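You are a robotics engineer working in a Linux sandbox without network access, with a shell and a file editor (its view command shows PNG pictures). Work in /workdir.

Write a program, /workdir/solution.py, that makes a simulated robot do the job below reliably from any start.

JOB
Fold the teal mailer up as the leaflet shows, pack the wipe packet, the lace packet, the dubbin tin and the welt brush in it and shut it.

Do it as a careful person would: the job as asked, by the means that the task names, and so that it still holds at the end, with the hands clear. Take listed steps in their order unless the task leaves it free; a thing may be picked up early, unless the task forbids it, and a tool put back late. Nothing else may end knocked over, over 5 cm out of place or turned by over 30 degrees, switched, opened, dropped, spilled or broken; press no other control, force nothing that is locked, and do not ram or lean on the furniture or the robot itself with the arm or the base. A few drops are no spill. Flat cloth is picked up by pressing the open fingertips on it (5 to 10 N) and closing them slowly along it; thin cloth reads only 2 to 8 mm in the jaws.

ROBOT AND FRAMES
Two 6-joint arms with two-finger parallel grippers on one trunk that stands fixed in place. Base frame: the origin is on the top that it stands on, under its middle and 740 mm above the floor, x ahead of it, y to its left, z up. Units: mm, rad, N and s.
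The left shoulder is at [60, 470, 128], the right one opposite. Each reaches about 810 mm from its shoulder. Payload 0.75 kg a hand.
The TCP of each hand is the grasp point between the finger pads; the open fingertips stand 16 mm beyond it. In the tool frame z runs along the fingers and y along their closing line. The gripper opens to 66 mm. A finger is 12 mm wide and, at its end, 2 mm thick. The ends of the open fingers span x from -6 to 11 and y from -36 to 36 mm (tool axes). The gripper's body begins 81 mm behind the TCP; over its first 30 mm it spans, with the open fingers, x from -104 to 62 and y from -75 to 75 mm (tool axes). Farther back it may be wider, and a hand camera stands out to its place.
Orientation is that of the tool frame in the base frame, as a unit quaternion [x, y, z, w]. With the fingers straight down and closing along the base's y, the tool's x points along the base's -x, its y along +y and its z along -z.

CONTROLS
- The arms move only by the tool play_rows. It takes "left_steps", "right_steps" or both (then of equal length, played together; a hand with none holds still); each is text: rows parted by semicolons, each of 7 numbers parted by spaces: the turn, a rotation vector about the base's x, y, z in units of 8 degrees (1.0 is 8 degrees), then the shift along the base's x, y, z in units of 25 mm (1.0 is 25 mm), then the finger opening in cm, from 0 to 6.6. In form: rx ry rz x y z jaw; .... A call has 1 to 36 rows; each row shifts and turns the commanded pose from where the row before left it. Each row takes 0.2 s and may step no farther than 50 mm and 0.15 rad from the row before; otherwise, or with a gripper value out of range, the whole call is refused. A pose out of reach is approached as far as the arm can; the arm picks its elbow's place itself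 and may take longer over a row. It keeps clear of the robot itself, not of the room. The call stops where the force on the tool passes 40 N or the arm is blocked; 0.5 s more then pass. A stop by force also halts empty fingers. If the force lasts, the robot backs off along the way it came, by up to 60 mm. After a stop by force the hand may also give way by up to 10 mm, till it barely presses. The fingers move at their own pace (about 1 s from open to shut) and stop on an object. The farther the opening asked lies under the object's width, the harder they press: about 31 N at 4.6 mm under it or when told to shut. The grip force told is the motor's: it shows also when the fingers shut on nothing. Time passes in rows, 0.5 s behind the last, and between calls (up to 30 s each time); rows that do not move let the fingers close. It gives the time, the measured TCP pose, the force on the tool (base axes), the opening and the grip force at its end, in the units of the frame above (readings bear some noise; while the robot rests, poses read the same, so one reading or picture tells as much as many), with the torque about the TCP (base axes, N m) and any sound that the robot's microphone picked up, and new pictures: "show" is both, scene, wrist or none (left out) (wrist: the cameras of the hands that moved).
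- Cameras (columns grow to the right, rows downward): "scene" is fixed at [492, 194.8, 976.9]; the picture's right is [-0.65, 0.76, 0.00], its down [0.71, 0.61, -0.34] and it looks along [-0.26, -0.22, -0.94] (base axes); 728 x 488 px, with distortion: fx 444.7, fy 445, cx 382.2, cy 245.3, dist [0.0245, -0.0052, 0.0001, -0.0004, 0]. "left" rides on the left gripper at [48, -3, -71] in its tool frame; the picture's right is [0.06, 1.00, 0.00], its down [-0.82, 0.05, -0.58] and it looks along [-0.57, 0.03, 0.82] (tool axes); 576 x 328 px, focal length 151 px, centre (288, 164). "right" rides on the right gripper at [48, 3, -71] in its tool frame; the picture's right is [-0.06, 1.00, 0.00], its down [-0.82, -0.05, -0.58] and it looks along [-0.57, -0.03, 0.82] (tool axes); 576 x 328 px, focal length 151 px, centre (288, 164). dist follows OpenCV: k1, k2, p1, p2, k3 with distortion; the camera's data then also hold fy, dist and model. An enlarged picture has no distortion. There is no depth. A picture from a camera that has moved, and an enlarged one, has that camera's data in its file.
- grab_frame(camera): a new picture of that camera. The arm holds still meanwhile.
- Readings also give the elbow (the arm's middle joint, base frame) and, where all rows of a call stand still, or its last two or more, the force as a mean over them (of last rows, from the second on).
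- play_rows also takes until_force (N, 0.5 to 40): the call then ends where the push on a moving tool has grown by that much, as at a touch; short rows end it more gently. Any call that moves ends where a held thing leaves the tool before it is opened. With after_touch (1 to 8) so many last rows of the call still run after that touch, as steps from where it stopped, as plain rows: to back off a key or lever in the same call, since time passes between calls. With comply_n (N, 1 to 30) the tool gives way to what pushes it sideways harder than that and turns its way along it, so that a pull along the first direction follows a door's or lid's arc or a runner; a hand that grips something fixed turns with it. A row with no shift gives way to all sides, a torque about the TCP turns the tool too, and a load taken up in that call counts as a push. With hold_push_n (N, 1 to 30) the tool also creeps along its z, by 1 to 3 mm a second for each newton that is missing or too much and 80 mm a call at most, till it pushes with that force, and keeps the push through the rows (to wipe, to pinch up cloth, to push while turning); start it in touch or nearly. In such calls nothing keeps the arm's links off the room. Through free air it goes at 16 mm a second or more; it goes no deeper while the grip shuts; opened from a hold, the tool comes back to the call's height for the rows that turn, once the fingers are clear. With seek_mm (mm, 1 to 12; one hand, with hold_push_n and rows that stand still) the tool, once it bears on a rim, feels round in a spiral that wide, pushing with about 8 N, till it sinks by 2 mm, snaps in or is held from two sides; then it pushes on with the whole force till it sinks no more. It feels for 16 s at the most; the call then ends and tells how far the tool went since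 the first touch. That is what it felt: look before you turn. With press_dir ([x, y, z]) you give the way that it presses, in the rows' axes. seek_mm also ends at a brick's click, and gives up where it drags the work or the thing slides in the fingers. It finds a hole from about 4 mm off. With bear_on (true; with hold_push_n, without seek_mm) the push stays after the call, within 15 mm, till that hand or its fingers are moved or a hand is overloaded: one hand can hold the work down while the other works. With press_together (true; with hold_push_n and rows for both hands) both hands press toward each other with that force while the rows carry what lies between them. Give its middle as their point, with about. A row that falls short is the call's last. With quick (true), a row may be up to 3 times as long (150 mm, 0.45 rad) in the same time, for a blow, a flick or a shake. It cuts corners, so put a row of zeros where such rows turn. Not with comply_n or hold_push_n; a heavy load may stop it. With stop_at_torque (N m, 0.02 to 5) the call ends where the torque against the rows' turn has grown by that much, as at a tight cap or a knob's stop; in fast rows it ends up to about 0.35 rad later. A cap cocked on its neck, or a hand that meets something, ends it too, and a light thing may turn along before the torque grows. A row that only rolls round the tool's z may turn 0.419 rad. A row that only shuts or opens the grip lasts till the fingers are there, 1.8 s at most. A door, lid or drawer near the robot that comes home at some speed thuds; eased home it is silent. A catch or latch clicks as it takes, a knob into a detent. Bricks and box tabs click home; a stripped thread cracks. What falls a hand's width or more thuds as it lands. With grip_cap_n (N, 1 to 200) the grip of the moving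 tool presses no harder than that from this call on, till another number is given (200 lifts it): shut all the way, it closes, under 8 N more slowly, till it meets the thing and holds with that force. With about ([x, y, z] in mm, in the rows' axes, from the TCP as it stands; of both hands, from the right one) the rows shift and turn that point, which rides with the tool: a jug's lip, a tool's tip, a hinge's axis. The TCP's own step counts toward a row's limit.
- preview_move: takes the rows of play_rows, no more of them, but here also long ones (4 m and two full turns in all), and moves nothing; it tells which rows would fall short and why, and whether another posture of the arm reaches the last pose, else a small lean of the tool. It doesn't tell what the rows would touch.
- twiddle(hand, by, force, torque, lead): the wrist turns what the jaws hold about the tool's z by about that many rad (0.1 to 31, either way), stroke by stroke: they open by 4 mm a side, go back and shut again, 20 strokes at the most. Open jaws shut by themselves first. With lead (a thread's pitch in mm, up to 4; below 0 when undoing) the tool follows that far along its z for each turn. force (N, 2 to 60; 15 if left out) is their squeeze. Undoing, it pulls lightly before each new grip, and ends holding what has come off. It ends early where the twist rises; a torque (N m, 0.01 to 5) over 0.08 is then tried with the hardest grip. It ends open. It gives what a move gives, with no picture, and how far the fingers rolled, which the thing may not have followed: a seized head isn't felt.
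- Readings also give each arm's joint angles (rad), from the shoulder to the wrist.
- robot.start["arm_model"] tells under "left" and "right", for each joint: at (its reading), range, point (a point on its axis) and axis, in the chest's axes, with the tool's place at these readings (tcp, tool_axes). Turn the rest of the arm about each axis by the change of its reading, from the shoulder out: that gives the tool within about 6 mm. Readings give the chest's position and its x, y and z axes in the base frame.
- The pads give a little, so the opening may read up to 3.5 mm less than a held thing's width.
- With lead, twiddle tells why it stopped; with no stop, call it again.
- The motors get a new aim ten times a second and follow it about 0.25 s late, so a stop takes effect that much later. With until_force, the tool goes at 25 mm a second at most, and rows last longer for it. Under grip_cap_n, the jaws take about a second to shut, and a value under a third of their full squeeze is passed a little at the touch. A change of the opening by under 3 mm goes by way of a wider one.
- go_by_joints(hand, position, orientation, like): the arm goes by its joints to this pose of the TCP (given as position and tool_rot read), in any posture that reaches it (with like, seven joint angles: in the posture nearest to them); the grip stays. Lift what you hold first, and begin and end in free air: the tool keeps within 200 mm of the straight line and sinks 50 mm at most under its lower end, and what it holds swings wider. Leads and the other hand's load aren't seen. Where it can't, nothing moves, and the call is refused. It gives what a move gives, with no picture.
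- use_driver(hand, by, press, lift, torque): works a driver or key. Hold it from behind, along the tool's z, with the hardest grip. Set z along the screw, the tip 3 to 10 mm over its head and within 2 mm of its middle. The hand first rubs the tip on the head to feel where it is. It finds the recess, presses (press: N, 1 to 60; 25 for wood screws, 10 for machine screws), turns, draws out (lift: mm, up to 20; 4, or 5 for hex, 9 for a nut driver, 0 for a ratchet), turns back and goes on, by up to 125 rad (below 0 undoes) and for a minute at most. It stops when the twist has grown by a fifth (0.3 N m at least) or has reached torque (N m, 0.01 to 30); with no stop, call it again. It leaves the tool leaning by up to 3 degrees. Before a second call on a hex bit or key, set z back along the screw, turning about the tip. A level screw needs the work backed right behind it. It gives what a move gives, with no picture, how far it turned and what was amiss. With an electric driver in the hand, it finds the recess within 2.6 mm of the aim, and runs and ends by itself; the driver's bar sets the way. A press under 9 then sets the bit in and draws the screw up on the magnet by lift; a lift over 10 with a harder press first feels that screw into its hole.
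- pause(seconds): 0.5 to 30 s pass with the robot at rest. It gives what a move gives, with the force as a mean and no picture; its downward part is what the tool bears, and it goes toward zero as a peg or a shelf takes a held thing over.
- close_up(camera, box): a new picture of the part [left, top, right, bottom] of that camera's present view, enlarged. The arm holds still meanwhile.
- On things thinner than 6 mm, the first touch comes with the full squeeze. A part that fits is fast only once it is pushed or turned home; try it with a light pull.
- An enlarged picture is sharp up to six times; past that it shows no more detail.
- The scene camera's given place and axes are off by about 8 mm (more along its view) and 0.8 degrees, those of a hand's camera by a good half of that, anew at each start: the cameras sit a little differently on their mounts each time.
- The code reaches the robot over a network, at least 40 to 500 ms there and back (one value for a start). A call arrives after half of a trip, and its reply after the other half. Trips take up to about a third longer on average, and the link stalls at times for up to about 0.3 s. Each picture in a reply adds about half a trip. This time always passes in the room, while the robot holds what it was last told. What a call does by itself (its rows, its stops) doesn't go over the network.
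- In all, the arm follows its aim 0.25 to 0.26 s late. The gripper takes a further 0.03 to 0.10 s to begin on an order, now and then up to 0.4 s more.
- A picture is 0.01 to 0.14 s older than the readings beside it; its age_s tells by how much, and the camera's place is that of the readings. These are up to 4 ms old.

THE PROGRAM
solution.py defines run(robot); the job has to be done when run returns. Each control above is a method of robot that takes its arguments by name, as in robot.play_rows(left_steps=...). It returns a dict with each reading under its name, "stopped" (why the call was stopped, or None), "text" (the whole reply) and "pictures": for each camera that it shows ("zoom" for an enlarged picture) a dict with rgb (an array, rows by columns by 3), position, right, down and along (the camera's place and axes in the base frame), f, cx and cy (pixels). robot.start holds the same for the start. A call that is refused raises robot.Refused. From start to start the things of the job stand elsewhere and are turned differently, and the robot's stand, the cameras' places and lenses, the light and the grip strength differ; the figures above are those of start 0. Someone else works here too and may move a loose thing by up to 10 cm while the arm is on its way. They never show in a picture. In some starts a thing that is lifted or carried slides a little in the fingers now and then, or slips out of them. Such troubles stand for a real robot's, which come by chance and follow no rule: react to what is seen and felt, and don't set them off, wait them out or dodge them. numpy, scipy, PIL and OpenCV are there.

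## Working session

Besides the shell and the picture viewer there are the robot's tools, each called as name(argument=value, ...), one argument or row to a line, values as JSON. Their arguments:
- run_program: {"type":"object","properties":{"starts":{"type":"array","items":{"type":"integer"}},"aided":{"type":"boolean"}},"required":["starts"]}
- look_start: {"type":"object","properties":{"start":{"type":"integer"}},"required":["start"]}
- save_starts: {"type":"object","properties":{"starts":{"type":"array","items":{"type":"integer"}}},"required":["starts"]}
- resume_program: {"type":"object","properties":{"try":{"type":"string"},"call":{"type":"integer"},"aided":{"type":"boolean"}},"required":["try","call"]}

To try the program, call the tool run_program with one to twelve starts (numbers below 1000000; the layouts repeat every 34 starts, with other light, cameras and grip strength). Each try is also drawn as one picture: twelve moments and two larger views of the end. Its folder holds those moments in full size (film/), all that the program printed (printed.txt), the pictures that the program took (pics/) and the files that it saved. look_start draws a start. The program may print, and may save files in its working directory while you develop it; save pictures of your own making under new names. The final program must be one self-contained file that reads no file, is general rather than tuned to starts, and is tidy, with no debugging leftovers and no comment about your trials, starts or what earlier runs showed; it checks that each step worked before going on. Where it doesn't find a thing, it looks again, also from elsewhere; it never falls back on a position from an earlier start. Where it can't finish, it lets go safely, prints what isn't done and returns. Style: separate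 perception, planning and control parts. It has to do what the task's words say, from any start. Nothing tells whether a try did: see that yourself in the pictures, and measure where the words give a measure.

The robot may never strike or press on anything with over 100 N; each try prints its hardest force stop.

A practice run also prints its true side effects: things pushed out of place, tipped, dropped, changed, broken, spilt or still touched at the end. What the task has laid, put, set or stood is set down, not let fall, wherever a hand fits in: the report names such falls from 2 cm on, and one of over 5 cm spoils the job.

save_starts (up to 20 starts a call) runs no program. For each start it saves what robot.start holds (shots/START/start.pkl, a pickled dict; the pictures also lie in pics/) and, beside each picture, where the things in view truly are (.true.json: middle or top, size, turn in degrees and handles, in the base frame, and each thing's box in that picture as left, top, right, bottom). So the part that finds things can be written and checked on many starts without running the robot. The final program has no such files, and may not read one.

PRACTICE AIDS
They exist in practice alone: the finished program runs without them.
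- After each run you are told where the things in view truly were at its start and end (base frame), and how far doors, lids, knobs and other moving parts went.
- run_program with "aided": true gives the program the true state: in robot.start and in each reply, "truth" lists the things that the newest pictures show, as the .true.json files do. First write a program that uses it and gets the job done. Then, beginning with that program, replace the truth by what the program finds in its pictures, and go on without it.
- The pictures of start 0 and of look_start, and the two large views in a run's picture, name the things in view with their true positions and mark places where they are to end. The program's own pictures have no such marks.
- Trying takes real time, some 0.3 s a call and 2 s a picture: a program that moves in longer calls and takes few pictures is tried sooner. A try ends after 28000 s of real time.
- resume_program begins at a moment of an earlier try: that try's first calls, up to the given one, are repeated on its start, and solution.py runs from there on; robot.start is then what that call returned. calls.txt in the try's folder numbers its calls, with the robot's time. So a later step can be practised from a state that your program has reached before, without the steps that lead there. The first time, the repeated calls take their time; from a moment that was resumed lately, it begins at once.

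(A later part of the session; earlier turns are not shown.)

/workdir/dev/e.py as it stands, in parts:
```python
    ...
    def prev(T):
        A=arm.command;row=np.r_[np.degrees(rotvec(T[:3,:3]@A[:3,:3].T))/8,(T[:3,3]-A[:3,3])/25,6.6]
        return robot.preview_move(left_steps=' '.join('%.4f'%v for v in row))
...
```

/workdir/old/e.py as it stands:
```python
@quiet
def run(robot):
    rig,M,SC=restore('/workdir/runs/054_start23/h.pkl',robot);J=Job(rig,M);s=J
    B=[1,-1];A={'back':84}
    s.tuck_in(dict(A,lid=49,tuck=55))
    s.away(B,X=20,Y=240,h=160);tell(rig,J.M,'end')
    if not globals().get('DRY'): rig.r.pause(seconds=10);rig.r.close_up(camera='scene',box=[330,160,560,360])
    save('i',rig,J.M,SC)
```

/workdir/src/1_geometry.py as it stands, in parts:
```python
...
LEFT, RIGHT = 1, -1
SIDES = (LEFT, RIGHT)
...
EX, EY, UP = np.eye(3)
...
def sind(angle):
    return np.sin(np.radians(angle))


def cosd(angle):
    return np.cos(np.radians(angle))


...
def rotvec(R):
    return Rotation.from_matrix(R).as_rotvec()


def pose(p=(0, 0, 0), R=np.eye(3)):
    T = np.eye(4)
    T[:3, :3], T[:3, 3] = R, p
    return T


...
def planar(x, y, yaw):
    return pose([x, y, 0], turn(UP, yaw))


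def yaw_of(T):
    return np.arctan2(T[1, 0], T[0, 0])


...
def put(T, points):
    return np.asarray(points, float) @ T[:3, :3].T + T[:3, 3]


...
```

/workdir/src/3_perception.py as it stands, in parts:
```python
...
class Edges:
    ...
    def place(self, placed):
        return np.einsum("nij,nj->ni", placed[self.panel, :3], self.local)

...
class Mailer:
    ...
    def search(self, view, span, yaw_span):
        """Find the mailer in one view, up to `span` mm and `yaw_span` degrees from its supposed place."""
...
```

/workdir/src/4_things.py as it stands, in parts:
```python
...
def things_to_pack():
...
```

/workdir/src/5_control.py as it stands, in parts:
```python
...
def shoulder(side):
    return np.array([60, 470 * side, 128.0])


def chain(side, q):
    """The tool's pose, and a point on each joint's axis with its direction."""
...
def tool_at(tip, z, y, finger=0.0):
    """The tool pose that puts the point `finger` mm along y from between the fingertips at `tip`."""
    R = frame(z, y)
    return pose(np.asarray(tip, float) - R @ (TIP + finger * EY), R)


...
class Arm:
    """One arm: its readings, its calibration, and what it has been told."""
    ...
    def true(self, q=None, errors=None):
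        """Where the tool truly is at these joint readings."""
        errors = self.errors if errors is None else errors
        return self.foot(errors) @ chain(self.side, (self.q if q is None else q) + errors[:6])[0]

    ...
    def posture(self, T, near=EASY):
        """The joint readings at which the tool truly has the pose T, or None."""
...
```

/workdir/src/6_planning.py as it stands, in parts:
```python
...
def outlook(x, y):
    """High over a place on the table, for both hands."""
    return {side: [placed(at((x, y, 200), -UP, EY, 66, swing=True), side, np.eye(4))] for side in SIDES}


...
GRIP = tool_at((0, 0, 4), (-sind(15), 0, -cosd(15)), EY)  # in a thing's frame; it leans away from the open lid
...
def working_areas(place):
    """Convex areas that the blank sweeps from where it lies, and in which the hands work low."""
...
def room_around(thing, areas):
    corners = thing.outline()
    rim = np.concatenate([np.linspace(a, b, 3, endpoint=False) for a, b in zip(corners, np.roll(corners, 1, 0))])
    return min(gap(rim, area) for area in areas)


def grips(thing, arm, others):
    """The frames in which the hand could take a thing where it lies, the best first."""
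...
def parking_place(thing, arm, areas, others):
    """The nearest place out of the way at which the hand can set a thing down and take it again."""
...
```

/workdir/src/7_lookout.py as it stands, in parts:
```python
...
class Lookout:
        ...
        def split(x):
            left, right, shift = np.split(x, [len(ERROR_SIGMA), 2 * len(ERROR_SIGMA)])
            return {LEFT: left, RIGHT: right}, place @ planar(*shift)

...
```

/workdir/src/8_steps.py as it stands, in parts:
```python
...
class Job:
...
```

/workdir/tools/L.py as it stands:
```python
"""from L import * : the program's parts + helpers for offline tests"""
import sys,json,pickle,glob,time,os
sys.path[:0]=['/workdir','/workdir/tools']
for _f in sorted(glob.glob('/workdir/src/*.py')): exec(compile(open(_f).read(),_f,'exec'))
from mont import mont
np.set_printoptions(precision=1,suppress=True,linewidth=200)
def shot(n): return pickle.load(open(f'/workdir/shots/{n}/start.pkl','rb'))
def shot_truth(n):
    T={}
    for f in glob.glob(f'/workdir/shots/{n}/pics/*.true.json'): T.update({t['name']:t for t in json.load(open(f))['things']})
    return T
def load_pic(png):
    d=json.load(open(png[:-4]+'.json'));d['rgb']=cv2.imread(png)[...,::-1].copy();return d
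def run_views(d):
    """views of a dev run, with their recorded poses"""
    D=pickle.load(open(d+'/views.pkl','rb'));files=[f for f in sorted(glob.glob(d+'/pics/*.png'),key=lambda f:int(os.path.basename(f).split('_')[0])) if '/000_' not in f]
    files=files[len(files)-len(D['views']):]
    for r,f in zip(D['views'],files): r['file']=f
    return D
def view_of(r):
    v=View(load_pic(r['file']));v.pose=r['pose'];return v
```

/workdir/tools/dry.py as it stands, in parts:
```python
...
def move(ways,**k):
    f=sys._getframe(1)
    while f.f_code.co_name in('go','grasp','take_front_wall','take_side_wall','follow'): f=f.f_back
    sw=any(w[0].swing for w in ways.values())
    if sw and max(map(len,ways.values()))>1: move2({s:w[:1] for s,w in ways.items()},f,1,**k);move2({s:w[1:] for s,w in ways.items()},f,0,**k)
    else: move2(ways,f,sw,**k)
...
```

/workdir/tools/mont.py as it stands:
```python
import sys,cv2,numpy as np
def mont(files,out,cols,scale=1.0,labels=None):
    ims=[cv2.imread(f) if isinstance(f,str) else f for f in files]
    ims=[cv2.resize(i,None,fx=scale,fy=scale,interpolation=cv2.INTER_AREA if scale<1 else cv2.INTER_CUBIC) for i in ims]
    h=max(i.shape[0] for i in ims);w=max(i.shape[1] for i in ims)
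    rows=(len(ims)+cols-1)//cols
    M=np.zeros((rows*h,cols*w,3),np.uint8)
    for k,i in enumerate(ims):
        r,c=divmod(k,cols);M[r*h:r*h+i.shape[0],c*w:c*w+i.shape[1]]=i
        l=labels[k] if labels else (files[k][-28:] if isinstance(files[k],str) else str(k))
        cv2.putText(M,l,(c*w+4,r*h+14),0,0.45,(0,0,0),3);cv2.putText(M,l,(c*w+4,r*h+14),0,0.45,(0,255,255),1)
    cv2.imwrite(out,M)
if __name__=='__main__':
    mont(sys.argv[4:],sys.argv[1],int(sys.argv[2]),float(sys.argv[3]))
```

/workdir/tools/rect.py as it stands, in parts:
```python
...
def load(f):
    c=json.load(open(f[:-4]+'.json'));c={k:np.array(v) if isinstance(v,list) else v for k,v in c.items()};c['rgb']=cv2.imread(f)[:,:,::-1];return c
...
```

```bash
cd /workdir && cat dev/e.py; cat runs/066_*/log.txt | cut -c1-170 | tail -45; cat src/2_model.py; cat tools/dry.py
```

```text
@dev
def run(robot):
    job=Job(robot);rig=job.rig;rig.move(outlook(210,330));arm=rig.arm[LEFT];out=[];shown=0
    def prev(T):
        A=arm.command;row=np.r_[np.degrees(rotvec(T[:3,:3]@A[:3,:3].T))/8,(T[:3,3]-A[:3,3])/25,6.6]
        return robot.preview_move(left_steps=' '.join('%.4f'%v for v in row))
    for x,y,yaw,h in ((144,301,-135,0),(144,301,45,0),(144,301,45,110),(144,301,-135,110),(60,330,90,0)):
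        r=prev(pose(h*UP)@planar(x,y,np.radians(yaw))@GRIP);note(x,y,yaw,h,{k:v for k,v in r.items() if k not in('text','truth')})
    for x in (-20,30,80,130,180,230):
        for y in (150,200,250,300,350,420):
            for yaw in range(-120,121,40):
                T=planar(x,y,np.radians(yaw))@GRIP;q=arm.posture(T)
                if q is not None: out.append((x,y,yaw,q,prev(T)['text']))
    pickle.dump(out,open('prev.pkl','wb'))
 LOOK0 #240 (214 -7 3) err(-0.6 -2.5 0.3) agree 0.90 outer+=47/45 top+=47/47 inner+=-1/2 cpu1
 grasp:1396 #245 t438 r(64 -20 44) e(2 2 1) F(2 1 -2) w40 | (215 -4 2) 3  bear+=89 bear-=89 front=85 fear+=90 fear-=91 outer+=45 top+=47
 grasp:1397 #246 t440 r(64 -19 45) e(1 3 2) F(-0 1 -1) w2 | (216 -5 2) 4 
 LOOK1 #258 (336 -4 -1) err(-0.4 -2.1 0.2) agree 0.76 cpu1
 raise_back_w:1580 #259 t462 l(-16 41 4) e(-2 -1 -1) F(1 -2 25) w40 | (336 -2 2) -1 
 LOOK2 #262 (336 -4 -1) err(-0.4 -2.0 0.2) agree 0.68 back=0/0 cpu1
 grasp:1396 #265 t470 r(-91 -93 41) e(-0 0 -0) F(-0 2 -2) w30
 grasp:1397 #266 t472 r(-92 -94 42) e(-1 -1 0) F(-2 -3 0) w2 bear-=92
 raise_back_w:1584 #267 t476 r(-31 -95 50) e(5 -2 3) F(-4 -3 13) w2 | (341 0 2) 1  back=61 bear-=89
 raise_back_w:1585 #268 t480 l(19 249 189) e(-1 -1 -1) F(4 -1 2) w66 | (341 1 2) 1 
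 raise_back_w:1586 #269 t481 r(-19 -95 44) e(7 -2 3) F(-2 -2 12) w2 back=76 bear-=87
 LOOK3 #272 (340 -2 1) err(-0.7 -2.8 0.3) agree 0.59 back=76/76 cpu1
 LOOK4 #279 (340 -2 1) err(-0.7 -2.8 0.3) agree 0.62 back=90/90 cpu3
 LOOK5 #283 (340 -2 1) err(-0.5 -2.2 0.3) agree 0.67 back=89/89 cpu1
squeeze t511 (88.9 86.7 78.6) w18.6 g29 z25.7 F(-3 2 4)
squeeze t514 (89.9 71.2 109.0) w8.1 g33 z24.1 F(-2 1 1)
cap200 t516 (89.9 72.0 108.2) w8.1 g33 z23.9 F(3 -4 29)
    t520 (89.8 75.9 104.4) w8.1 g33 z23.5 F(3 -5 28)
    t524 (89.7 79.1 101.3) w8.1 g33 z23.1 F(3 -5 26)
  HEARD click, click
    t527 (89.7 80.2 100.2) w8.1 g33 z23.0 F(2 -4 27)
open t529 (89.6 80.2 99.0) w26.3 g0 z24.0 F(-2 1 -2)
END t=529 real=175 cpu=10
# ======================================================================================
# The mailer's model
#
# Its frame lies under the middle of its floor: X runs toward the front wall, Y to the
# robot's left. A name that ends in + or - is the panel on the +Y or -Y side.
# ======================================================================================

CARD = 3.0
FRONT, BACK, LID, TUCK = 59.0, -59.0, -120.4, -235.0  # X of the creases on the flat blank
EAR, OUTER, TOP, INNER, WING = 95.0, 98.2, 159.4, 166.1, 87.6  # Y of the creases on the + side
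SIGN = {LEFT: "+", RIGHT: "-"}


@dataclass
class Panel:
    parent: str
    pivot: np.ndarray
    axis: np.ndarray
    outline: np.ndarray


def cut_blank():
    panels = {}

    def add(name, parent, pivot, axis, outline):
        panels[name] = Panel(parent, np.array([*pivot, CARD / 2]), axis, np.array(outline, float))

    def add_whole(name, parent, x, axis, half):
        add(name, parent, (x, 0), axis, half + [(a, -b) for a, b in half[::-1]])

    notch = [(119.7 - 11 * sind(a), 11 * cosd(a)) for a in (0, 30, 60, 89)]
    add_whole("floor", "", 0, EY, [(FRONT, OUTER), (BACK, OUTER)])
    add_whole("front", "floor", FRONT, -EY, [(FRONT, EAR), (119.7, EAR)] + notch)
    add_whole("back", "floor", BACK, EY, [(BACK, EAR), (LID, EAR)])
    add_whole("lid", "back", LID, EY, [(LID, WING), (TUCK, WING)])
    add_whole("tuck", "lid", TUCK, EY, [(TUCK, 82.3), (-268, 82.3), (-279, 79.4), (-287, 71.3), (-290, 60.3)])

    def both_ends(half):
        return half + [(-a, b) for a, b in half[::-1]]

    ear = [(62.5, EAR), (118.2, EAR), (116, 124.8), (101.9, 149.4), (66.5, 149.4), (62.5, 145.4)]
    inner = [(56.4, INNER), (53.3, 224.4), (42, 224.4), (40, 226), (22, 226), (20, 224.4)]
    wing = [(-123.3, WING), (-228, WING), (-210, 138.6), (-171.3, 138.6), (-149, 125.5), (-135, 113), (-126, 100)]
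    for side, sign in SIGN.items():
        for name, parent, y, outline in (
            ("front ear", "front", EAR, ear),
            ("back ear", "back", EAR, [(-a, b) for a, b in ear]),
            ("outer", "floor", OUTER, both_ends([(FRONT, OUTER), (60.4, 104), (60.4, TOP)])),
            ("top", "outer" + sign, TOP, both_ends([(56.4, TOP), (56.4, INNER)])),
            ("inner", "top" + sign, INNER, both_ends(inner)),
            ("wing", "lid", WING, wing),
        ):
            add(name + sign, parent, (0, side * y), side * EX, [(a, side * b) for a, b in outline])
    return panels


PANELS = cut_blank()
INDEX = {name: i for i, name in enumerate(PANELS)}


def fold(angles):
    """The placement of each panel, in the order of PANELS, for the given crease angles."""
    placed = np.tile(np.eye(4), (len(PANELS), 1, 1))
    for i, (name, panel) in enumerate(PANELS.items()):
        if panel.parent:
            placed[i] = placed[INDEX[panel.parent]] @ hinged(panel.pivot, panel.axis, np.radians(angles.get(name, 0)))
    return placed


def outside(name, angles, X, Y):
    """Where the blank's point (X, Y) lies on the outer face of a panel, and the normal that points away from it."""
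    T = fold(angles)[INDEX[name]]
    return put(T, [X, Y, 0]), -T[:3, 2]


def carried_by(names):
    """Which panels move with the creases of the named ones."""
    moved = set(names)
    for name, panel in PANELS.items():
        if panel.parent in moved:
            moved.add(name)
    return np.array([name in moved for name in PANELS])


def draw_blank():
    """The flat blank at 2 pixels a mm, each pixel holding its panel's index, or -1."""
    chart = np.full((1300, 1300), -1, np.int16)
    for i, panel in enumerate(PANELS.values()):
        cv2.fillPoly(chart, [np.int32(np.round((panel.outline * 2 + 650) * 16))], i, shift=4)
    return chart


CHART = draw_blank()


def panel_at(xy):
    cell = np.clip(xy * 2 + 650.5, 0, 1299).astype(int)
    return CHART[cell[..., 1], cell[..., 0]]


@dataclass
class Samples:
    """Points along the panels' outlines, on the flat blank."""

    panel: np.ndarray
    xy: np.ndarray
    tangent: np.ndarray
    outward: np.ndarray
    crease: np.ndarray


def sample_outlines(step=4.0):
    rows = []
    for i, panel in enumerate(PANELS.values()):
        corners, following = panel.outline, np.roll(panel.outline, -1, 0)
        winding = np.sign((corners[:, 0] * following[:, 1] - corners[:, 1] * following[:, 0]).sum())
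        for a, b in zip(corners, following):
            count, tangent = int(np.linalg.norm(b - a) / step), unit(b - a)
            outward = winding * np.array([tangent[1], -tangent[0]])
            for xy in a + (b - a) * (np.arange(count)[:, None] + 0.5) / max(count, 1):
                neighbour = panel_at(xy + outward)
                if neighbour < i or neighbour < 0:  # a crease is sampled once, with the panel that it carries
                    rows.append([i, *xy, *tangent, 0, *outward, 0, neighbour >= 0])
    rows = np.array(rows)
    return Samples(rows[:, 0].astype(int), rows[:, 1:3], rows[:, 3:6], rows[:, 6:9], rows[:, 9] > 0)


SAMPLES = sample_outlines()


"""dry run of the whole job on a kinematic stand-in: reach, wrist singularity, clearances. dry.py START [all]"""
from L import *
import L
from scipy.spatial import cKDTree
def box(x,y,z,st=8):
    g=np.stack(np.meshgrid(*[np.linspace(a,b,max(2,int((b-a)/st)+1)) for a,b in (x,y,z)],indexing='ij'),-1)
    m=np.ones(g.shape[:3],bool);m[1:-1,1:-1,1:-1]=False;return g[m]
BODY=np.r_[box((-22,22),(-76,76),(-103,-73)),box((40,60),(-9,9),(-95,-75)),box((-110,-60),(-24,24),(-140,-95)),box((-60,50),(-20,20),(-130,-90)),box((-25,25),(-32,32),(-200,-103))]
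def fingers(j):
    P=[]
    for z in np.arange(16,-74,-6.):
        f=min(1,(16-z)/71);o=min(26,1.5+(16-z)*24/61);i=max(0,-z*7/60)
        for s in (1,-1): P+=[(x,s*(j/2+y),z) for x in np.linspace(-4-23*f,7+23*f,4) for y in (i,o)]
    return np.array(P)
DIST=[cv2.distanceTransform(np.uint8(CHART!=i),cv2.DIST_L2,3)/2 for i in range(len(PANELS))]
def clearance(P,angles):
    out={}
    for n,T,D in zip(PANELS,fold(angles),DIST):
        Q=put(inverse(T),P);c=np.clip(Q[:,:2]*2+650.5,0,1299).astype(int);out[n]=np.hypot(D[c[:,1],c[:,0]],np.maximum(0,np.abs(Q[:,2]-1.5)-1.5)).min()
    return out
n=int(sys.argv[1]);ALL=len(sys.argv)>2;S=shot(n);T=shot_truth(n)
class Robot:
    start=S;Refused=KeyError
    def pause(s,**k): return S
job=Job(Robot());rig=job.rig;rig.take=lambda r:r;L.expect=lambda *a:None;trace=[];flag={}
def play(rows,**k):
    for row in zip(*rows.values()):
        for side,r in zip(rows,row): a=rig.arm[side];a.command_for(*r);a.q=a.aim;a.width=a.jaw
        trace.append({k:(a.q,a.jaw,k in rows) for k,a in rig.arm.items()})
def jump(side,q):
    a=rig.arm[side];q0=a.aim;flag['jump']=1;a.adrift=False
    play({side:[(q0+(q-q0)*t,np.zeros(4),a.jaw) for t in np.linspace(0,1,15)]})
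rig.play=play;rig.jump=jump;_move=rig.move
def move(ways,**k):
    f=sys._getframe(1)
    while f.f_code.co_name in('go','grasp','take_front_wall','take_side_wall','follow'): f=f.f_back
    sw=any(w[0].swing for w in ways.values())
    if sw and max(map(len,ways.values()))>1: move2({s:w[:1] for s,w in ways.items()},f,1,**k);move2({s:w[1:] for s,w in ways.items()},f,0,**k)
    else: move2(ways,f,sw,**k)
def move2(ways,f,sw,**k):
    trace.clear();flag.clear();name=f'{f.f_code.co_name}:{f.f_lineno}'+(' swing' if sw else '')
    try: _move(ways,**k)
    except Trouble as t: print('  !!',name,t);return
    if not(sw or ALL or len(trace)>2): return
    gap=mast=low=base=1e3;near={};q4=[]
    for t in trace[::1 if sw else 2]+trace[-1:]:
        P={}
        for s,(q,j,moving) in t.items():
            G=rig.arm[s].true(q);P[s]=put(G,np.r_[BODY,fingers(j)])
            if moving:
                hi=P[s][P[s][:,2]>45];mast=min(mast,np.hypot(*hi[:,:2].T).min()-42);low=min(low,P[s][:len(BODY) if not sw else None,2].min());q4.append(q[4])
                base=min(base,np.hypot(*(P[s][P[s][:,2]<200,:2]-shoulder(s)[:2]).T).min(initial=1e3)-70)
                if 1:
                    for p,d in clearance(put(inverse(job.mailer.place),P[s] if sw else P[s][:len(BODY)]),job.mailer.angles).items(): near[p]=min(near.get(p,1e3),d)
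        gap=min(gap,cKDTree(P[1]).query(P[-1][::2])[0].min())
    w=[f'gap {gap:.0f}']*int(gap<25)+[f'mast {mast:.0f}']*int(mast<30)+[f'base {base:.0f}']*int(base<25)+[f'low {low:.0f}']*int(low<35)+[f'q4 {min(q4):.2f}..{max(q4):.2f}']*int(min(q4)<.35 or max(q4)>2.1)+[f'{p} {d:.0f}' for p,d in near.items() if d<15]+list(flag)
    if w: print('  ',name,'+'.join(HAND[s][0] for s in ways),*w)
rig.move=move
A=job.mailer.angles;script=[]
def look(*d):
    if script: A.update(script.pop(0))
job.look=look;eye=job.lookout
P0=lambda t,o=0:planar(*t['centre'][:2],np.radians(t['yaw']+o))
job.mailer.place=P0(T['teal mailer'],-90);where={t.name:P0(T[t.name]) for t in eye.things}
def find(things):
    for t in things:
        if t.place is None: rig.move(outlook(210,330));t.place=where[t.name]
eye.find_things=find
def sight(thing,side,near,within):
    if within<50: where[thing.name]=near;print('    put',thing.name,near[:3,3])
    return where[thing.name]
eye.sight=sight
def survey():
    for ways in calibration_ways(job.mailer.place): rig.move({s:[w] for s,w in ways.items()})
job.survey=survey
SC={3:[{},{'back ear+':22},{},{'back ear+':95}],4:[{},{'back ear-':22},{},{'back ear-':95}],5:[{},{'front':25},{},{'front':86,'front ear+':-40,'front ear-':-40}],6:[{},{'front ear+':95}],7:[{},{'front ear-':95}],
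 8:[{},{'outer+':47,'top+':47,'inner+':5}],9:[{},{},{},{},{'back':80},{'back':87.5},{'outer+':90,'top+':82,'inner+':98,'back':85}],11:[{},{'outer-':47,'top-':47,'inner-':5}],12:[{},{},{'outer-':90,'top-':82,'inner-':98}],
 18:[{},{},{'tuck':56}],19:[{},{'lid':47,'wing+':88,'wing-':88}],20:[{},{'lid':97,'tuck':82}]}
_away=job.away
def away(*a):
    if script and 'back' not in script[0]: A.update(script[0])
    _away(*a)
job.away=away
for i,(title,step) in enumerate(job.steps()):
    if os.environ.get('ONLY') and i not in eval(os.environ['ONLY']):
        for u in SC.get(i,[]): A.update(u)
        job.mailer.place=SHUTTING_PLACE if i>=13 else ROLLING_PLACE if i>=10 else RAISING_PLACE if i>=9 else FOLDING_PLACE if i>=2 else job.mailer.place
        continue
    print(i,title);script[:]=SC.get(i,[])
    try: step()
    except Trouble as t: print('  !!!',t)
```

```bash
cd /workdir && tools/sl 064 30 1 . 40; grep -h "robot's body" -r runs/064_start30/calls.txt | cut -c1-300 | head; python3 - <<'E'
import json,glob
for f in sorted(glob.glob('shots/*/pics/*scene*.true.json'))[:40]:
    d=json.load(open(f)); 
    L=d if isinstance(d,list) else d.get('things',d)
    print(f.split('/')[1],[(t['name'][:8],[round(v) for v in t.get('centre',t.get('top',[0]))]) for t in L if 'leaf' in t['name']],end='; ')
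E
```

```text
STEP 1 make room #29 t44
 SPOT v18 wipe packet 0.42 (184 242 0) true (193 244 9) dyaw 0 tilt 0
 SPOT v18 lace packet 0.42 (264 378 0) true (270 376 9) dyaw 0 tilt 0
 SPOT v18 dubbin tin 0.44 (50 -198 0) true (50 -204 9) dyaw 74 tilt 0
 SPOT v18 welt brush 0.71 (191 -303 0) true (192 -307 10) dyaw 1 tilt 0
 pick_up:1669 #32 l(-189 304 203) e(-0 0 2) F(-1 -0 -3) w66 | (271 -25 2) -23 
 SPOT v19 wipe packet 0.81 (189 244 0) true (193 244 9) dyaw 0 tilt 0
make room: row 2 (row 2: the arm would meet the robot's body; short by 4.0 mm and 0.0 rad)
 pick_up:1669 #63 l(21 250 190) e(1 0 -1) F(-2 -1 -1) w66
 SPOT v20 wipe packet 0.69 (140 302 0) true (144 301 9) dyaw 1 tilt 0
 pick_up:1669 #70 l(-175 217 119) e(1 0 0) F(1 -1 -2) w66
 SPOT v21 wipe packet 0.74 (140 302 0) true (144 301 9) dyaw 0 tilt 0
make room: row 2 (row 2: the arm would meet the robot's body; short by 3.0 mm and 0.0 rad)
 pick_up:1669 #101 r(21 -250 189) e(1 0 -2) F(0 1 -2) w66
 SPOT v22 dubbin tin 0.70 (46 -202 0) true (50 -204 9) dyaw 74 tilt 0
 SPOT v23 dubbin tin 0.72 (42 -282 0) true (45 -283 9) dyaw 74 tilt 0
0 []; 1 []; 10 []; 11 []; 12 []; 13 []; 14 []; 15 []; 16 []; 17 []; 18 []; 19 []; 2 []; 20 []; 21 []; 22 []; 23 []; 24 []; 25 []; 26 []; 27 []; 28 []; 29 []; 3 []; 30 []; 31 []; 32 []; 33 []; 4 []; 5 []; 6 []; 7 []; 8 []; 9 []; 
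```

```bash
cd /workdir && sed -n 38,48p runs/064_start30/calls.txt | cut -c1-260; echo; sed -n 76,84p runs/064_start30/calls.txt | cut -c1-200; python3 - <<'E'
import pickle,numpy as np,collections
P=pickle.load(open('runs/067_start30/prev.pkl','rb'))
print(len(P),collections.Counter(p[4][:90] for p in P).most_common(8))
for x,y,yaw,q,t in P:
    if 'body' in t: print((x,y,yaw),end=' ')
E
```

```text
38 55.6 s close_up
39 56.9 s play_rows
40 57.8 s play_rows
41 58.6 s play_rows
42 59.5 s play_rows
43 60.8 s play_rows
44 62.7 s play_rows
45 63.7 s play_rows
46 65.4 s play_rows
47 66.5 s play_rows
48 67.3 s play_rows

76 100.7 s play_rows
77 101.6 s play_rows
78 102.4 s play_rows
79 103.3 s play_rows
80 104.2 s play_rows
81 105.4 s play_rows
82 107.3 s play_rows
83 108.4 s play_rows
84 109.5 s play_rows
243 [('every row is in reach', 151), ('left hand would fall short: row 1 (row 1: joint 6 at its end (1 is at the shoulder); short', 20), ("left hand would fall short: row 1 (row 1: the arm would meet the robot's body; short by 10", 9), ("left hand would fall short: row 1 (row 1: the arm would meet the robot's body; short by 13", 7), ("left hand would fall short: row 1 (row 1: the arm would meet the robot's body; short by 11", 7), ("left hand would fall short: row 1 (row 1: the arm would meet the robot's body; short by 12", 3), ("left hand would fall short: row 1 (row 1: the arm would meet the robot's body; short by 5.", 3), ("left hand would fall short: row 1 (row 1: the arm would meet the robot's body; short by 27", 3)]
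(-20, 150, -80) (-20, 300, 0) (-20, 300, 40) (-20, 300, 80) (-20, 350, -80) (-20, 350, -40) (-20, 350, 0) (-20, 350, 40) (-20, 350, 80) (-20, 350, 120) (-20, 420, -120) (-20, 420, -80) (-20, 420, -40) (-20, 420, 0) (-20, 420, 40) (30, 150, -120) (30, 300, 0) (30, 300, 40) (30, 350, -120) (30, 350, -80) (30, 350, -40) (30, 350, 0) (30, 350, 40) (30, 350, 80) (30, 350, 120) (30, 420, -120) (30, 420, -80) (30, 420, -40) (30, 420, 0) (30, 420, 40) (30, 420, 80) (80, 250, 80) (80, 300, 40) (80, 300, 80) (80, 350, -120) (80, 350, -40) (80, 350, 0) (80, 350, 40) (80, 350, 80) (80, 350, 120) (80, 420, -120) (80, 420, -80) (80, 420, -40) (80, 420, 0) (80, 420, 40) (80, 420, 80) (80, 420, 120) (130, 300, 120) (130, 350, -120) (130, 350, 0) (130, 350, 40) (130, 350, 80) (130, 420, -120) (130, 420, -80) (130, 420, -40) (130, 420, 0) (130, 420, 40) (130, 420, 80) (130, 420, 120) (180, 300, 120) (180, 350, -120) (180, 350, 40) (180, 350, 80) (180, 350, 120) (180, 420, -120) (180, 420, -80) (180, 420, -40) (180, 420, 40) (180, 420, 80) (180, 420, 120) (230, 420, -120) (230, 420, 120) 
```

```bash
cd /workdir && ls runs/064_start30 runs/064_start30/pics | head -50; cat tools/L.py
```

```text
runs/064_start30:
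calls.txt
film
film.png
log.txt
pics
printed.txt
solution.py
state0.pkl
state1.pkl
state10.pkl
state11.pkl
state12.pkl
state13.pkl
state2.pkl
state3.pkl
state4.pkl
state5.pkl
state6.pkl
state7.pkl
state8.pkl
state9.pkl
views.pkl

runs/064_start30/pics:
000_left.json
000_left.png
000_right.json
000_right.png
000_scene.json
000_scene.png
001_scene.json
001_scene.png
006_left.json
006_left.png
007_right.json
007_right.png
010_left.json
010_left.png
011_right.json
011_right.png
013_left.json
013_left.png
014_right.json
014_right.png
017_left.json
017_left.png
018_right.json
018_right.png
021_left.json
"""from L import * : the program's parts + helpers for offline tests"""
import sys,json,pickle,glob,time,os
sys.path[:0]=['/workdir','/workdir/tools']
for _f in sorted(glob.glob('/workdir/src/*.py')): exec(compile(open(_f).read(),_f,'exec'))
from mont import mont
np.set_printoptions(precision=1,suppress=True,linewidth=200)
def shot(n): return pickle.load(open(f'/workdir/shots/{n}/start.pkl','rb'))
def shot_truth(n):
    T={}
    for f in glob.glob(f'/workdir/shots/{n}/pics/*.true.json'): T.update({t['name']:t for t in json.load(open(f))['things']})
    return T
def load_pic(png):
    d=json.load(open(png[:-4]+'.json'));d['rgb']=cv2.imread(png)[...,::-1].copy();return d
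def run_views(d):
    """views of a dev run, with their recorded poses"""
    D=pickle.load(open(d+'/views.pkl','rb'));files=[f for f in sorted(glob.glob(d+'/pics/*.png'),key=lambda f:int(os.path.basename(f).split('_')[0])) if '/000_' not in f]
    files=files[len(files)-len(D['views']):]
    for r,f in zip(D['views'],files): r['file']=f
    return D
def view_of(r):
    v=View(load_pic(r['file']));v.pose=r['pose'];return v
```

```bash
cd /workdir/tools && cat > /tmp/a.py <<'E'
from L import *
P=pickle.load(open('/workdir/runs/067_start30/prev.pkl','rb'))
B=np.array([(x,y,-90) for x in (-22,22) for y in (-76,-38,0,38,76)]+[(60,0,-85),(-110,-24,-120),(-110,24,-120),(0,0,-200)])
R=[]
for x,y,yaw,q,t in P:
    W=put(planar(x,y,np.radians(yaw))@GRIP,B)
    R.append((np.hypot(*(W[:,:2]-shoulder(1)[:2]).T).min(),np.hypot(*W[:,:2].T).min(),x,y,yaw,'ok' if 'every' in t else 'BODY' if 'body' in t else 'other',q))
for r in sorted(R,key=lambda r:r[0]):
    if (r[5]=='ok' and (r[0]<125 or r[1]<70)) or (r[5]=='BODY' and r[0]>90): print('%.0f %.0f'%r[:2],*r[2:6],np.round(r[6],2))
E
PYTHONPATH=/workdir/tools python3 /tmp/a.py
```

```text
Traceback (most recent call last):
  File "/tmp/a.py", line 1, in <module>
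    from L import *
  File "/workdir/tools/L.py", line 4, in <module>
    for _f in sorted(glob.glob('/workdir/src/*.py')): exec(compile(open(_f).read(),_f,'exec'))
                                                      ~~~~^^^^^^^^^^^^^^^^^^^^^^^^^^^^^^^^^^^^
  File "/workdir/src/1_geometry.py", line 11, in <module>
    import cv2
ModuleNotFoundError: No module named 'cv2'
```

```bash
cd /workdir/tools && echo $PYTHONPATH; cp /tmp/a.py a.py && python3 a.py
```

```text
76 296 130 300 80 ok [ 1.  -0.4  2.8  0.3  0.6  2.1]
79 356 230 350 120 ok [ 0.5 -0.3  2.7  0.3  0.6  2.3]
90 222 80 350 -80 ok [ 1.4 -0.3  2.7  0.   1.   0. ]
92 420 230 420 120 BODY [ 0.  -0.4  2.8  0.4  0.7  1.8]
94 216 30 350 -120 BODY [ 1.9 -0.3  2.7 -0.1  1.  -0.1]
95 364 180 350 40 BODY [ 0.5 -0.3  2.7  0.3  0.9  0.9]
96 209 30 350 -80 BODY [ 1.7 -0.3  2.7  0.1  1.   0.2]
96 227 30 300 0 BODY [ 1.4 -0.3  2.7  0.4  0.8  1.2]
96 338 230 420 -120 BODY [ 0.6 -0.3  2.7 -0.4  0.8 -1.2]
98 240 80 300 0 ok [ 1.1 -0.2  2.6  0.3  0.9  0.9]
98 312 230 300 120 ok [ 0.7 -0.2  2.6  0.2  0.5  2.6]
99 269 80 350 -40 BODY [ 1.2 -0.3  2.7  0.1  1.   0.4]
99 224 -20 300 0 BODY [ 1.7 -0.3  2.7  0.4  0.8  1.4]
99 218 80 350 -120 BODY [ 1.6 -0.3  2.7 -0.1  1.  -0.4]
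99 299 130 300 40 ok [ 0.9 -0.3  2.7  0.4  0.8  1.3]
100 371 180 420 -40 BODY [ 0.5 -0.3  2.7 -0.1  1.  -0.2]
101 449 230 420 80 ok [-0.  -0.3  2.7  0.3  0.8  1.1]
101 252 180 350 -120 BODY [ 1.1 -0.2  2.6 -0.3  0.9 -0.8]
101 391 180 420 0 ok [ 0.3 -0.3  2.7  0.1  1.   0.2]
104 252 130 250 80 ok [ 1.1 -0.3  2.7  0.3  0.6  2.3]
110 286 130 350 -40 ok [ 0.9 -0.2  2.6  0.1  1.   0.2]
110 245 130 350 -80 ok [ 1.1 -0.2  2.6 -0.1  1.  -0.2]
111 199 -20 250 40 ok [ 1.8 -0.2  2.6  0.3  0.6  2.2]
112 227 -20 350 -120 ok [ 2.1 -0.2  2.6  0.   1.   0. ]
113 207 -20 350 -80 BODY [ 1.9 -0.2  2.6  0.2  1.   0.5]
118 211 30 300 -40 ok [ 1.5 -0.2  2.6  0.2  0.9  0.7]
119 360 230 420 -80 ok [ 0.5 -0.2  2.6 -0.2  0.9 -0.7]
119 204 -20 300 -40 ok [ 1.8 -0.2  2.6  0.3  0.9  0.8]
119 390 230 350 80 ok [ 0.3 -0.2  2.6  0.4  0.7  1.4]
121 262 130 300 0 ok [ 0.9 -0.2  2.6  0.3  0.9  0.8]
121 320 180 300 80 ok [ 0.7 -0.3  2.7  0.4  0.6  1.8]
241 64 30 200 -80 ok [1.6 0.1 2.2 0.1 1.1 0.2]
243 68 30 200 -120 ok [ 1.8  0.1  2.2 -0.1  1.1 -0.3]
254 60 -20 200 -80 ok [1.8 0.2 2.1 0.1 1.1 0.3]
267 63 30 150 -40 ok [1.5 0.2 2.  0.2 1.1 0.7]
267 68 -20 150 -40 ok [1.7 0.2 2.  0.2 1.  0.8]
287 55 130 150 -120 ok [ 1.5  0.3  2.  -0.2  1.1 -0.5]
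291 32 30 150 -80 ok [1.6 0.3 2.  0.1 1.1 0.2]
291 34 80 150 -120 ok [ 1.6  0.3  2.  -0.1  1.1 -0.4]
293 25 30 150 -120 BODY [ 1.7  0.3  2.  -0.1  1.1 -0.3]
301 20 -20 150 -80 BODY [1.8 0.3 1.9 0.1 1.1 0.3]
```

```bash
cd /workdir/tools && cat > a.py <<'E'
from L import *
B=np.array([(x,y,-90) for x in (-22,22) for y in (-76,-38,0,38,76)]+[(60,0,-85)])
def clear(side,T): return np.hypot(*(put(T,B)[:,:2]-shoulder(side)[:2]).T).min()
for n in range(34):
    S=shot(n);T=shot_truth(n);arms={s:Arm(s,S) for s in SIDES}
    P0=lambda t,o=0:planar(*t['centre'][:2],np.radians(t['yaw']+o))
    things=things_to_pack()
    if any(t.name not in T for t in things): print(n,'missing',[t.name for t in things if t.name not in T])
    things=[t for t in things if t.name in T]
    for t in things: t.place=P0(T[t.name])
    areas=working_areas(P0(T['teal mailer'],-90));out=[]
    for t in things:
        side=LEFT if t.place[1,3]>0 else RIGHT;arm=arms[side];others=[o for o in things if o is not t]
        g=grips(t,arm,others);c=[round(clear(side,p@GRIP)) for p in g[:2]]
        s=''
        if not c or c[0]<125: s+=f'{t.name[:4]} {t.place[:2,3].round()} clear {c} '
        if room_around(t,areas)<10:
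            p=parking_place(t,arm,areas,others);s+=f'park {t.name[:4]} {t.place[:2,3].round()}->{p[:2,3].round()} {np.degrees(yaw_of(p)):.0f} c{clear(side,p@GRIP):.0f}';t.place=p
        if s: out.append(s)
    print(n,*out,sep=' | ')
E
python3 a.py
```

```text
0 | wipe [172. 371.] clear [77, 74]  | park lace [269. 247.]->[280. 320.] 0 c238 | welt [ 137. -298.] clear [100, 147] 
1 | park lace [312. 249.]->[300. 320.] 0 c257
2 | lace [230. 488.] clear [95, 97]  | park dubb [ 295. -185.]->[ 300. -340.] 0 c245 | park welt [  23. -152.]->[  20. -260.] 0 c134
3 | park welt [ 201. -234.]->[ 140. -280.] -45 c119
4 | park wipe [125. 261.]->[120. 280.] 0 c132 | park lace [288. 295.]->[280. 320.] 0 c238 | welt [  91. -290.] clear [122, 94] 
5 | wipe [ 84. 317.] clear [84, 78]  | park dubb [ 230. -284.]->[ 220. -340.] 0 c175 | park welt [  54. -146.]->[  60. -260.] 0 c134
6 | park dubb [  73. -241.]->[  80. -280.] 0 c117
7 | park wipe [164. 317.]->[160. 340.] -45 c133 | lace [ -9. 354.] clear [45, 84]  | park dubb [ 207. -215.]->[ 140. -300.] 45 c158 | park welt [ 366. -156.]->[ 300. -320.] 0 c257
8 | wipe [ 59. 326.] clear [60, 81]  | park lace [202. 250.]->[200. 320.] 0 c164 | dubb [ 236. -498.] clear [102, 119]  | park welt [ 239. -285.]->[ 240. -320.] 0 c200
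9 | wipe [121. 281.] clear [117, 128]  | park lace [339. 236.]->[300. 320.] 0 c257 | welt [ 144. -274.] clear [123, 162] 
10 | welt [ 164. -341.] clear [119, 76] 
11 | park wipe [164. 296.]->[140. 300.] 45 c102 | park dubb [ 258. -305.]->[ 260. -340.] 0 c213 | welt [  63. -318.] clear [84, 71] 
12 | wipe [199. 360.] clear [87, 124]  | lace [ 78. 279.] clear [118, 116] 
13 | wipe [105. 270.] clear [117, 142]  | park lace [298. 244.]->[300. 320.] 0 c257 | park welt [ 132. -252.]->[ 140. -280.] -45 c119
14 | park lace [161. 282.]->[180. 320.] 0 c146 | welt [  51. -294.] clear [89, 137] 
15 | dubb [ 231. -420.] clear [102, 116]  | welt [  21. -265.] clear [121, 168] 
16 | lace [214. 489.] clear [91, 71]  | park dubb [ 289. -224.]->[ 280. -340.] 0 c229 | park welt [  97. -250.]->[ 100. -260.] 0 c142
17 | park dubb [ 162. -173.]->[ 180. -340.] 0 c137
18 | park wipe [277. 293.]->[280. 320.] 0 c238 | lace [131. 318.] clear [97, 90]  | park dubb [   6. -180.]->[   0. -280.] 0 c115
19 | park lace [184. 219.]->[120. 280.] 0 c132 | welt [ 105. -315.] clear [71, 112] 
20 | park wipe [223. 309.]->[220. 320.] 0 c182 | park lace [367. 195.]->[300. 380.] -45 c228
21 | lace [108. 263.] clear [124, 149] park lace [108. 263.]->[100. 280.] 0 c123 | park welt [ 163. -262.]->[ 140. -280.] -45 c119
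22 | park lace [ 76. 231.]->[ 80. 280.] 0 c117 | park dubb [ 207. -303.]->[ 200. -340.] 0 c156 | park welt [ 114. -223.]->[ 100. -260.] 0 c142
23 | wipe [173. 325.] clear [110, 108]  | park lace [ 69. 249.]->[ 60. 280.] 0 c114 | dubb [ 171. -372.] clear [73, 85]  | park welt [ 247. -301.]->[ 280. -320.] 0 c238
24 | park lace [ 97. 212.]->[100. 280.] 0 c123 | park dubb [  69. -231.]->[  60. -280.] 0 c114 | welt [ 211. -414.] clear [71, 106] 
25 | wipe [ 18. 321.] clear [124, 101]  | park lace [296. 229.]->[300. 320.] 0 c257 | dubb [ 111. -315.] clear [94, 80] 
26 | park wipe [195. 263.]->[200. 320.] 0 c164 | park lace [ 53. 199.]->[ 60. 280.] 0 c114 | dubb [ 236. -406.] clear [114, 99] 
27 | park wipe [ 16. 195.]->[ 20. 280.] 0 c114 | park dubb [ 138. -261.]->[ 120. -280.] 0 c132 | park welt [ 332. -253.]->[ 300. -320.] 0 c257
28 | park dubb [ 146. -250.]->[ 120. -280.] 0 c132 | park welt [ 398. -198.]->[ 300. -320.] 0 c257
29 | park wipe [169. 271.]->[140. 300.] 45 c102 | park welt [ 239. -318.]->[ 240. -320.] 0 c200
30 | park wipe [193. 244.]->[140. 300.] 45 c102 | park dubb [  50. -204.]->[  40. -280.] 0 c115
31 | wipe [196. 391.] clear [85, 81]  | park dubb [ 240. -291.]->[ 240. -340.] 0 c194 | welt [ 123. -341.] clear [68, 68] 
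32 | park wipe [ 29. 184.]->[ 20. 280.] 0 c114 | park lace [256. 279.]->[260. 320.] 0 c219 | welt [  85. -275.] clear [112, 162] 
33 | park dubb [ 240. -284.]->[ 240. -340.] 0 c194
```

```bash
cd /workdir && cat > dev/e.py <<'E'
@dev
def run(robot):
    job=Job(robot);rig=job.rig;rig.move(outlook(260,330));arm=rig.arm[LEFT];out=[]
    def prev(poses):
        rows=[];A=arm.command
        for T in poses:
            rows.append(' '.join('%.4f'%v for v in np.r_[np.degrees(rotvec(T[:3,:3]@A[:3,:3].T))/8,(T[:3,3]-A[:3,3])/25,6.6]));A=T
        return robot.preview_move(left_steps=';'.join(rows))['text']
    for th in (-115,-80,-40,0):
        for psi in range(0,360,30):
            for lean in (15,0,-25,-45):
                G=tool_at((0,0,4),(-sind(lean),0,-cosd(lean)),EY)
                def P(d,h=0): return pose(h*UP)@planar(60+d*cosd(th),470+d*sind(th),np.radians(th+psi))@G
                q=arm.posture(P(280,60))
                if q is None or q[4]<0.2: continue
                poses=[chain(LEFT,arm.aim+(q-arm.aim)*t)[0] for t in np.arange(1,7)/6]+[P(280),P(200),P(80)]
                out.append((th,psi,lean,q,prev(poses)))
    pickle.dump(out,open('prev.pkl','wb'))
E
./mk
```

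```text
(no output)
```

run_program(
  starts=[0],
  aided=true,
)

```text
start 0: the program ran to its end; ended at 65 s after 175 calls; force stops 0; side effects: none; picture: runs/068_start0/film.png
truly, at the start (base frame, mm): teal mailer middle [184.0, -3.0, 2.0], turned 117.0 degrees; wipe packet middle [172.0, 371.0, 9.0], turned -140.0 degrees; teal mailer inside top [180.0, -5.0, 3.0], turned 117.0 degrees; lace packet middle [269.0, 247.0, 9.0], turned -138.0 degrees; dubbin tin middle [244.0, -330.0, 9.0], turned -134.0 degrees; welt brush middle [137.0, -298.0, 10.0], turned -66.0 degrees; teal mailer front wall middle [263.0, 38.0, 2.0], turned to 0.0 degrees (shut 90.0, open 0.0); teal mailer right front ear middle [207.0, 145.0, 2.0], turned to -0.0 degrees (shut 90.0, open 0.0); teal mailer left front ear middle [318.0, -71.0, 2.0], turned to -0.0 degrees (shut 90.0, open 0.0); teal mailer left wall top middle [258.0, -148.0, 2.0], turned to 0.0 degrees (shut 90.0, open 0.0); teal mailer left inner wall middle [273.0, -178.0, 2.0], turned to 0.0 degrees (shut 90.0, open 0.0); teal mailer left outer wall middle [243.0, -118.0, 2.0], turned to -0.0 degrees (shut 90.0, open 0.0); teal mailer right outer wall middle [125.0, 112.0, 2.0], turned to -0.0 degrees (shut 90.0, open 0.0); teal mailer left back ear middle [161.0, -151.0, 2.0], turned to 0.0 degrees (shut 90.0, open 0.0); teal mailer right inner wall middle [94.0, 171.0, 2.0], turned to 0.0 degrees (shut 90.0, open 0.0); teal mailer back wall middle [104.0, -44.0, 2.0], turned to -0.0 degrees (shut 90.0, open 0.0)
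truly, at the end (base frame, mm): teal mailer middle [184.0, -3.0, 2.0], turned 117.0 degrees; wipe packet middle [172.0, 371.0, 9.0], turned -140.0 degrees; teal mailer inside top [180.0, -5.0, 3.0], turned 117.0 degrees; lace packet middle [269.0, 247.0, 9.0], turned -138.0 degrees; dubbin tin middle [244.0, -330.0, 9.0], turned -134.0 degrees; welt brush middle [137.0, -298.0, 10.0], turned -66.0 degrees; teal mailer left inner wall middle [273.0, -178.0, 2.0], turned to 0.0 degrees (shut 90.0, open 0.0); teal mailer left wall top middle [258.0, -148.0, 2.0], turned to 0.0 degrees (shut 90.0, open 0.0); teal mailer right front ear middle [207.0, 145.0, 2.0], turned to -0.0 degrees (shut 90.0, open 0.0); teal mailer left back ear middle [161.0, -151.0, 2.0], turned to 0.0 degrees (shut 90.0, open 0.0); teal mailer left outer wall middle [243.0, -118.0, 2.0], turned to -0.0 degrees (shut 90.0, open 0.0); teal mailer right inner wall middle [94.0, 171.0, 2.0], turned to 0.0 degrees (shut 90.0, open 0.0); teal mailer right wall top middle [110.0, 142.0, 2.0], turned to 0.0 degrees (shut 90.0, open 0.0); teal mailer left lid wing middle [75.0, -182.0, 2.0], turned to 0.0 degrees (shut 90.0, open 0.0); teal mailer right outer wall middle [125.0, 112.0, 2.0], turned to -0.0 degrees (shut 90.0, open 0.0); teal mailer left front ear middle [318.0, -71.0, 2.0], turned to -0.0 degrees (shut 90.0, open 0.0)
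truly, parts that move: teal mailer front wall turns from 90 (shut) to 0 (open) degrees: 0 at the start, 0 to 0 on the way, 0 at the end; teal mailer right front ear turns from 90 (shut) to 0 (open) degrees: -0 at the start, -0 to -0 on the way, -0 at the end; teal mailer left front ear turns from 90 (shut) to 0 (open) degrees: -0 at the start, -0 to -0 on the way, -0 at the end; teal mailer left wall top turns from 90 (shut) to 0 (open) degrees: 0 at the start, 0 to 0 on the way, 0 at the end; teal mailer left inner wall turns from 90 (shut) to 0 (open) degrees: 0 at the start, 0 to 0 on the way, 0 at the end; teal mailer left outer wall turns from 90 (shut) to 0 (open) degrees: -0 at the start, -0 to -0 on the way, -0 at the end; teal mailer right outer wall turns from 90 (shut) to 0 (open) degrees: -0 at the start, -0 to -0 on the way, -0 at the end; teal mailer left back ear turns from 90 (shut) to 0 (open) degrees: 0 at the start, 0 to 0 on the way, 0 at the end
```

```bash
cd /workdir/tools && cat > a.py <<'E'
from L import *
P=pickle.load(open('/workdir/runs/068_start0/prev.pkl','rb'))
B=np.array([(x,y,-90) for x in (-22,22) for y in (-76,-38,0,38,76)]+[(60,0,-85)])
print(P[0][4]);print(P[20][4])
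tab={}
for th,psi,lean,q,t in P:
    m=re.search(r'row (\d+): ([^;]*); short by ([\d.]+)',t)
    if not m: s='ok'
    else:
        row=int(m[1]);d={8:200,9:80}.get(row,999)+float(m[3]);G=tool_at((0,0,4),(-sind(lean),0,-cosd(lean)),EY)
        T=planar(60+d*cosd(th),470+d*sind(th),np.radians(th+psi))@G
        s='%.0f/%.0f%s'%(d,np.hypot(*(put(T,B)[:,:2]-shoulder(1)[:2]).T).min(),'' if 'body' in m[2] else 'j'+m[2][6])
    tab.setdefault((lean,th),{})[psi]=s
print(' '*12,*['%9d'%p for p in range(0,360,30)])
for k in sorted(tab): print('%12s'%str(k),*['%9s'%tab[k].get(p,'-') for p in range(0,360,30)])
E
python3 a.py
```

```text
left hand would fall short: row 9 (row 9: the arm would meet the robot's body; short by 34.0 mm and 0.0 rad; no clear posture reaches the last pose from here)
left hand would fall short: row 9 (row 9: the arm would meet the robot's body; short by 76.0 mm and 0.0 rad; no clear posture reaches the last pose from here)
                     0        30        60        90       120       150       180       210       240       270       300       330
 (-45, -115)         -   231/116   213/110   191/129   152/146   112/157         -   114/159   141/138   169/110   213/110   230/115
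  (-45, -80)         -   221/107   216/112   179/119   144/140   118/162         -   114/159   142/139   176/116   213/110   224/110
  (-45, -40)         -   234/119   215/111   173/114   144/140   113/158         -   120/164   148/143   177/117   217/113   233/118
    (-45, 0)         -   227/113   220/116   179/119   146/142   122/166         -   124/167   149/144   183/122   222/118   227/113
 (-25, -115)   215/118   194/105   207/110   175/102   155/118   125/134         -   126/135   156/119   181/108   206/109   195/106
  (-25, -80)   206/109   195/106   198/101   181/108   156/119   130/138         -   127/135   154/117   176/103    191/95   194/105
  (-25, -40)   217/120   194/105   209/112   179/106   159/121   125/134         -   131/139   162/124   180/107   209/112   203/114
    (-25, 0)   207/110   197/108   199/102   183/110   160/122   132/140         -   134/141   161/123   183/110   203/106   201/112
   (0, -115)    131/71   160/112   182/107   177/103   180/105   156/113         -   158/115   179/104    173/99   178/103   157/109
    (0, -80)    134/74   158/110    165/90    167/94    170/95   160/117         -   156/113    165/90    166/93    172/97   159/111
    (0, -40)    137/77   163/115   182/107   177/103   185/110   157/114         -   163/119   182/107   180/106   185/110   160/112
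      (0, 0)    138/78   164/116   177/102   174/100    173/98   162/118         -   164/120   175/100   174/100    174/99   163/115
  (15, -115)    114/82   139/113   170/116   183/107   200/110   221/147         -   225/151   207/117   181/105   167/113   137/111
   (15, -80)    115/83   143/117   160/106    165/89    188/98   179/107         -   224/150    186/96   181/105   165/111   141/115
   (15, -40)    118/86   143/117   171/117   178/102   194/104   205/132         -   205/132   190/100   180/104   170/116   139/113
     (15, 0)    120/88   146/120   170/116    174/98    187/97   225/151         -   191/118   192/102    173/97   168/114   145/119
```

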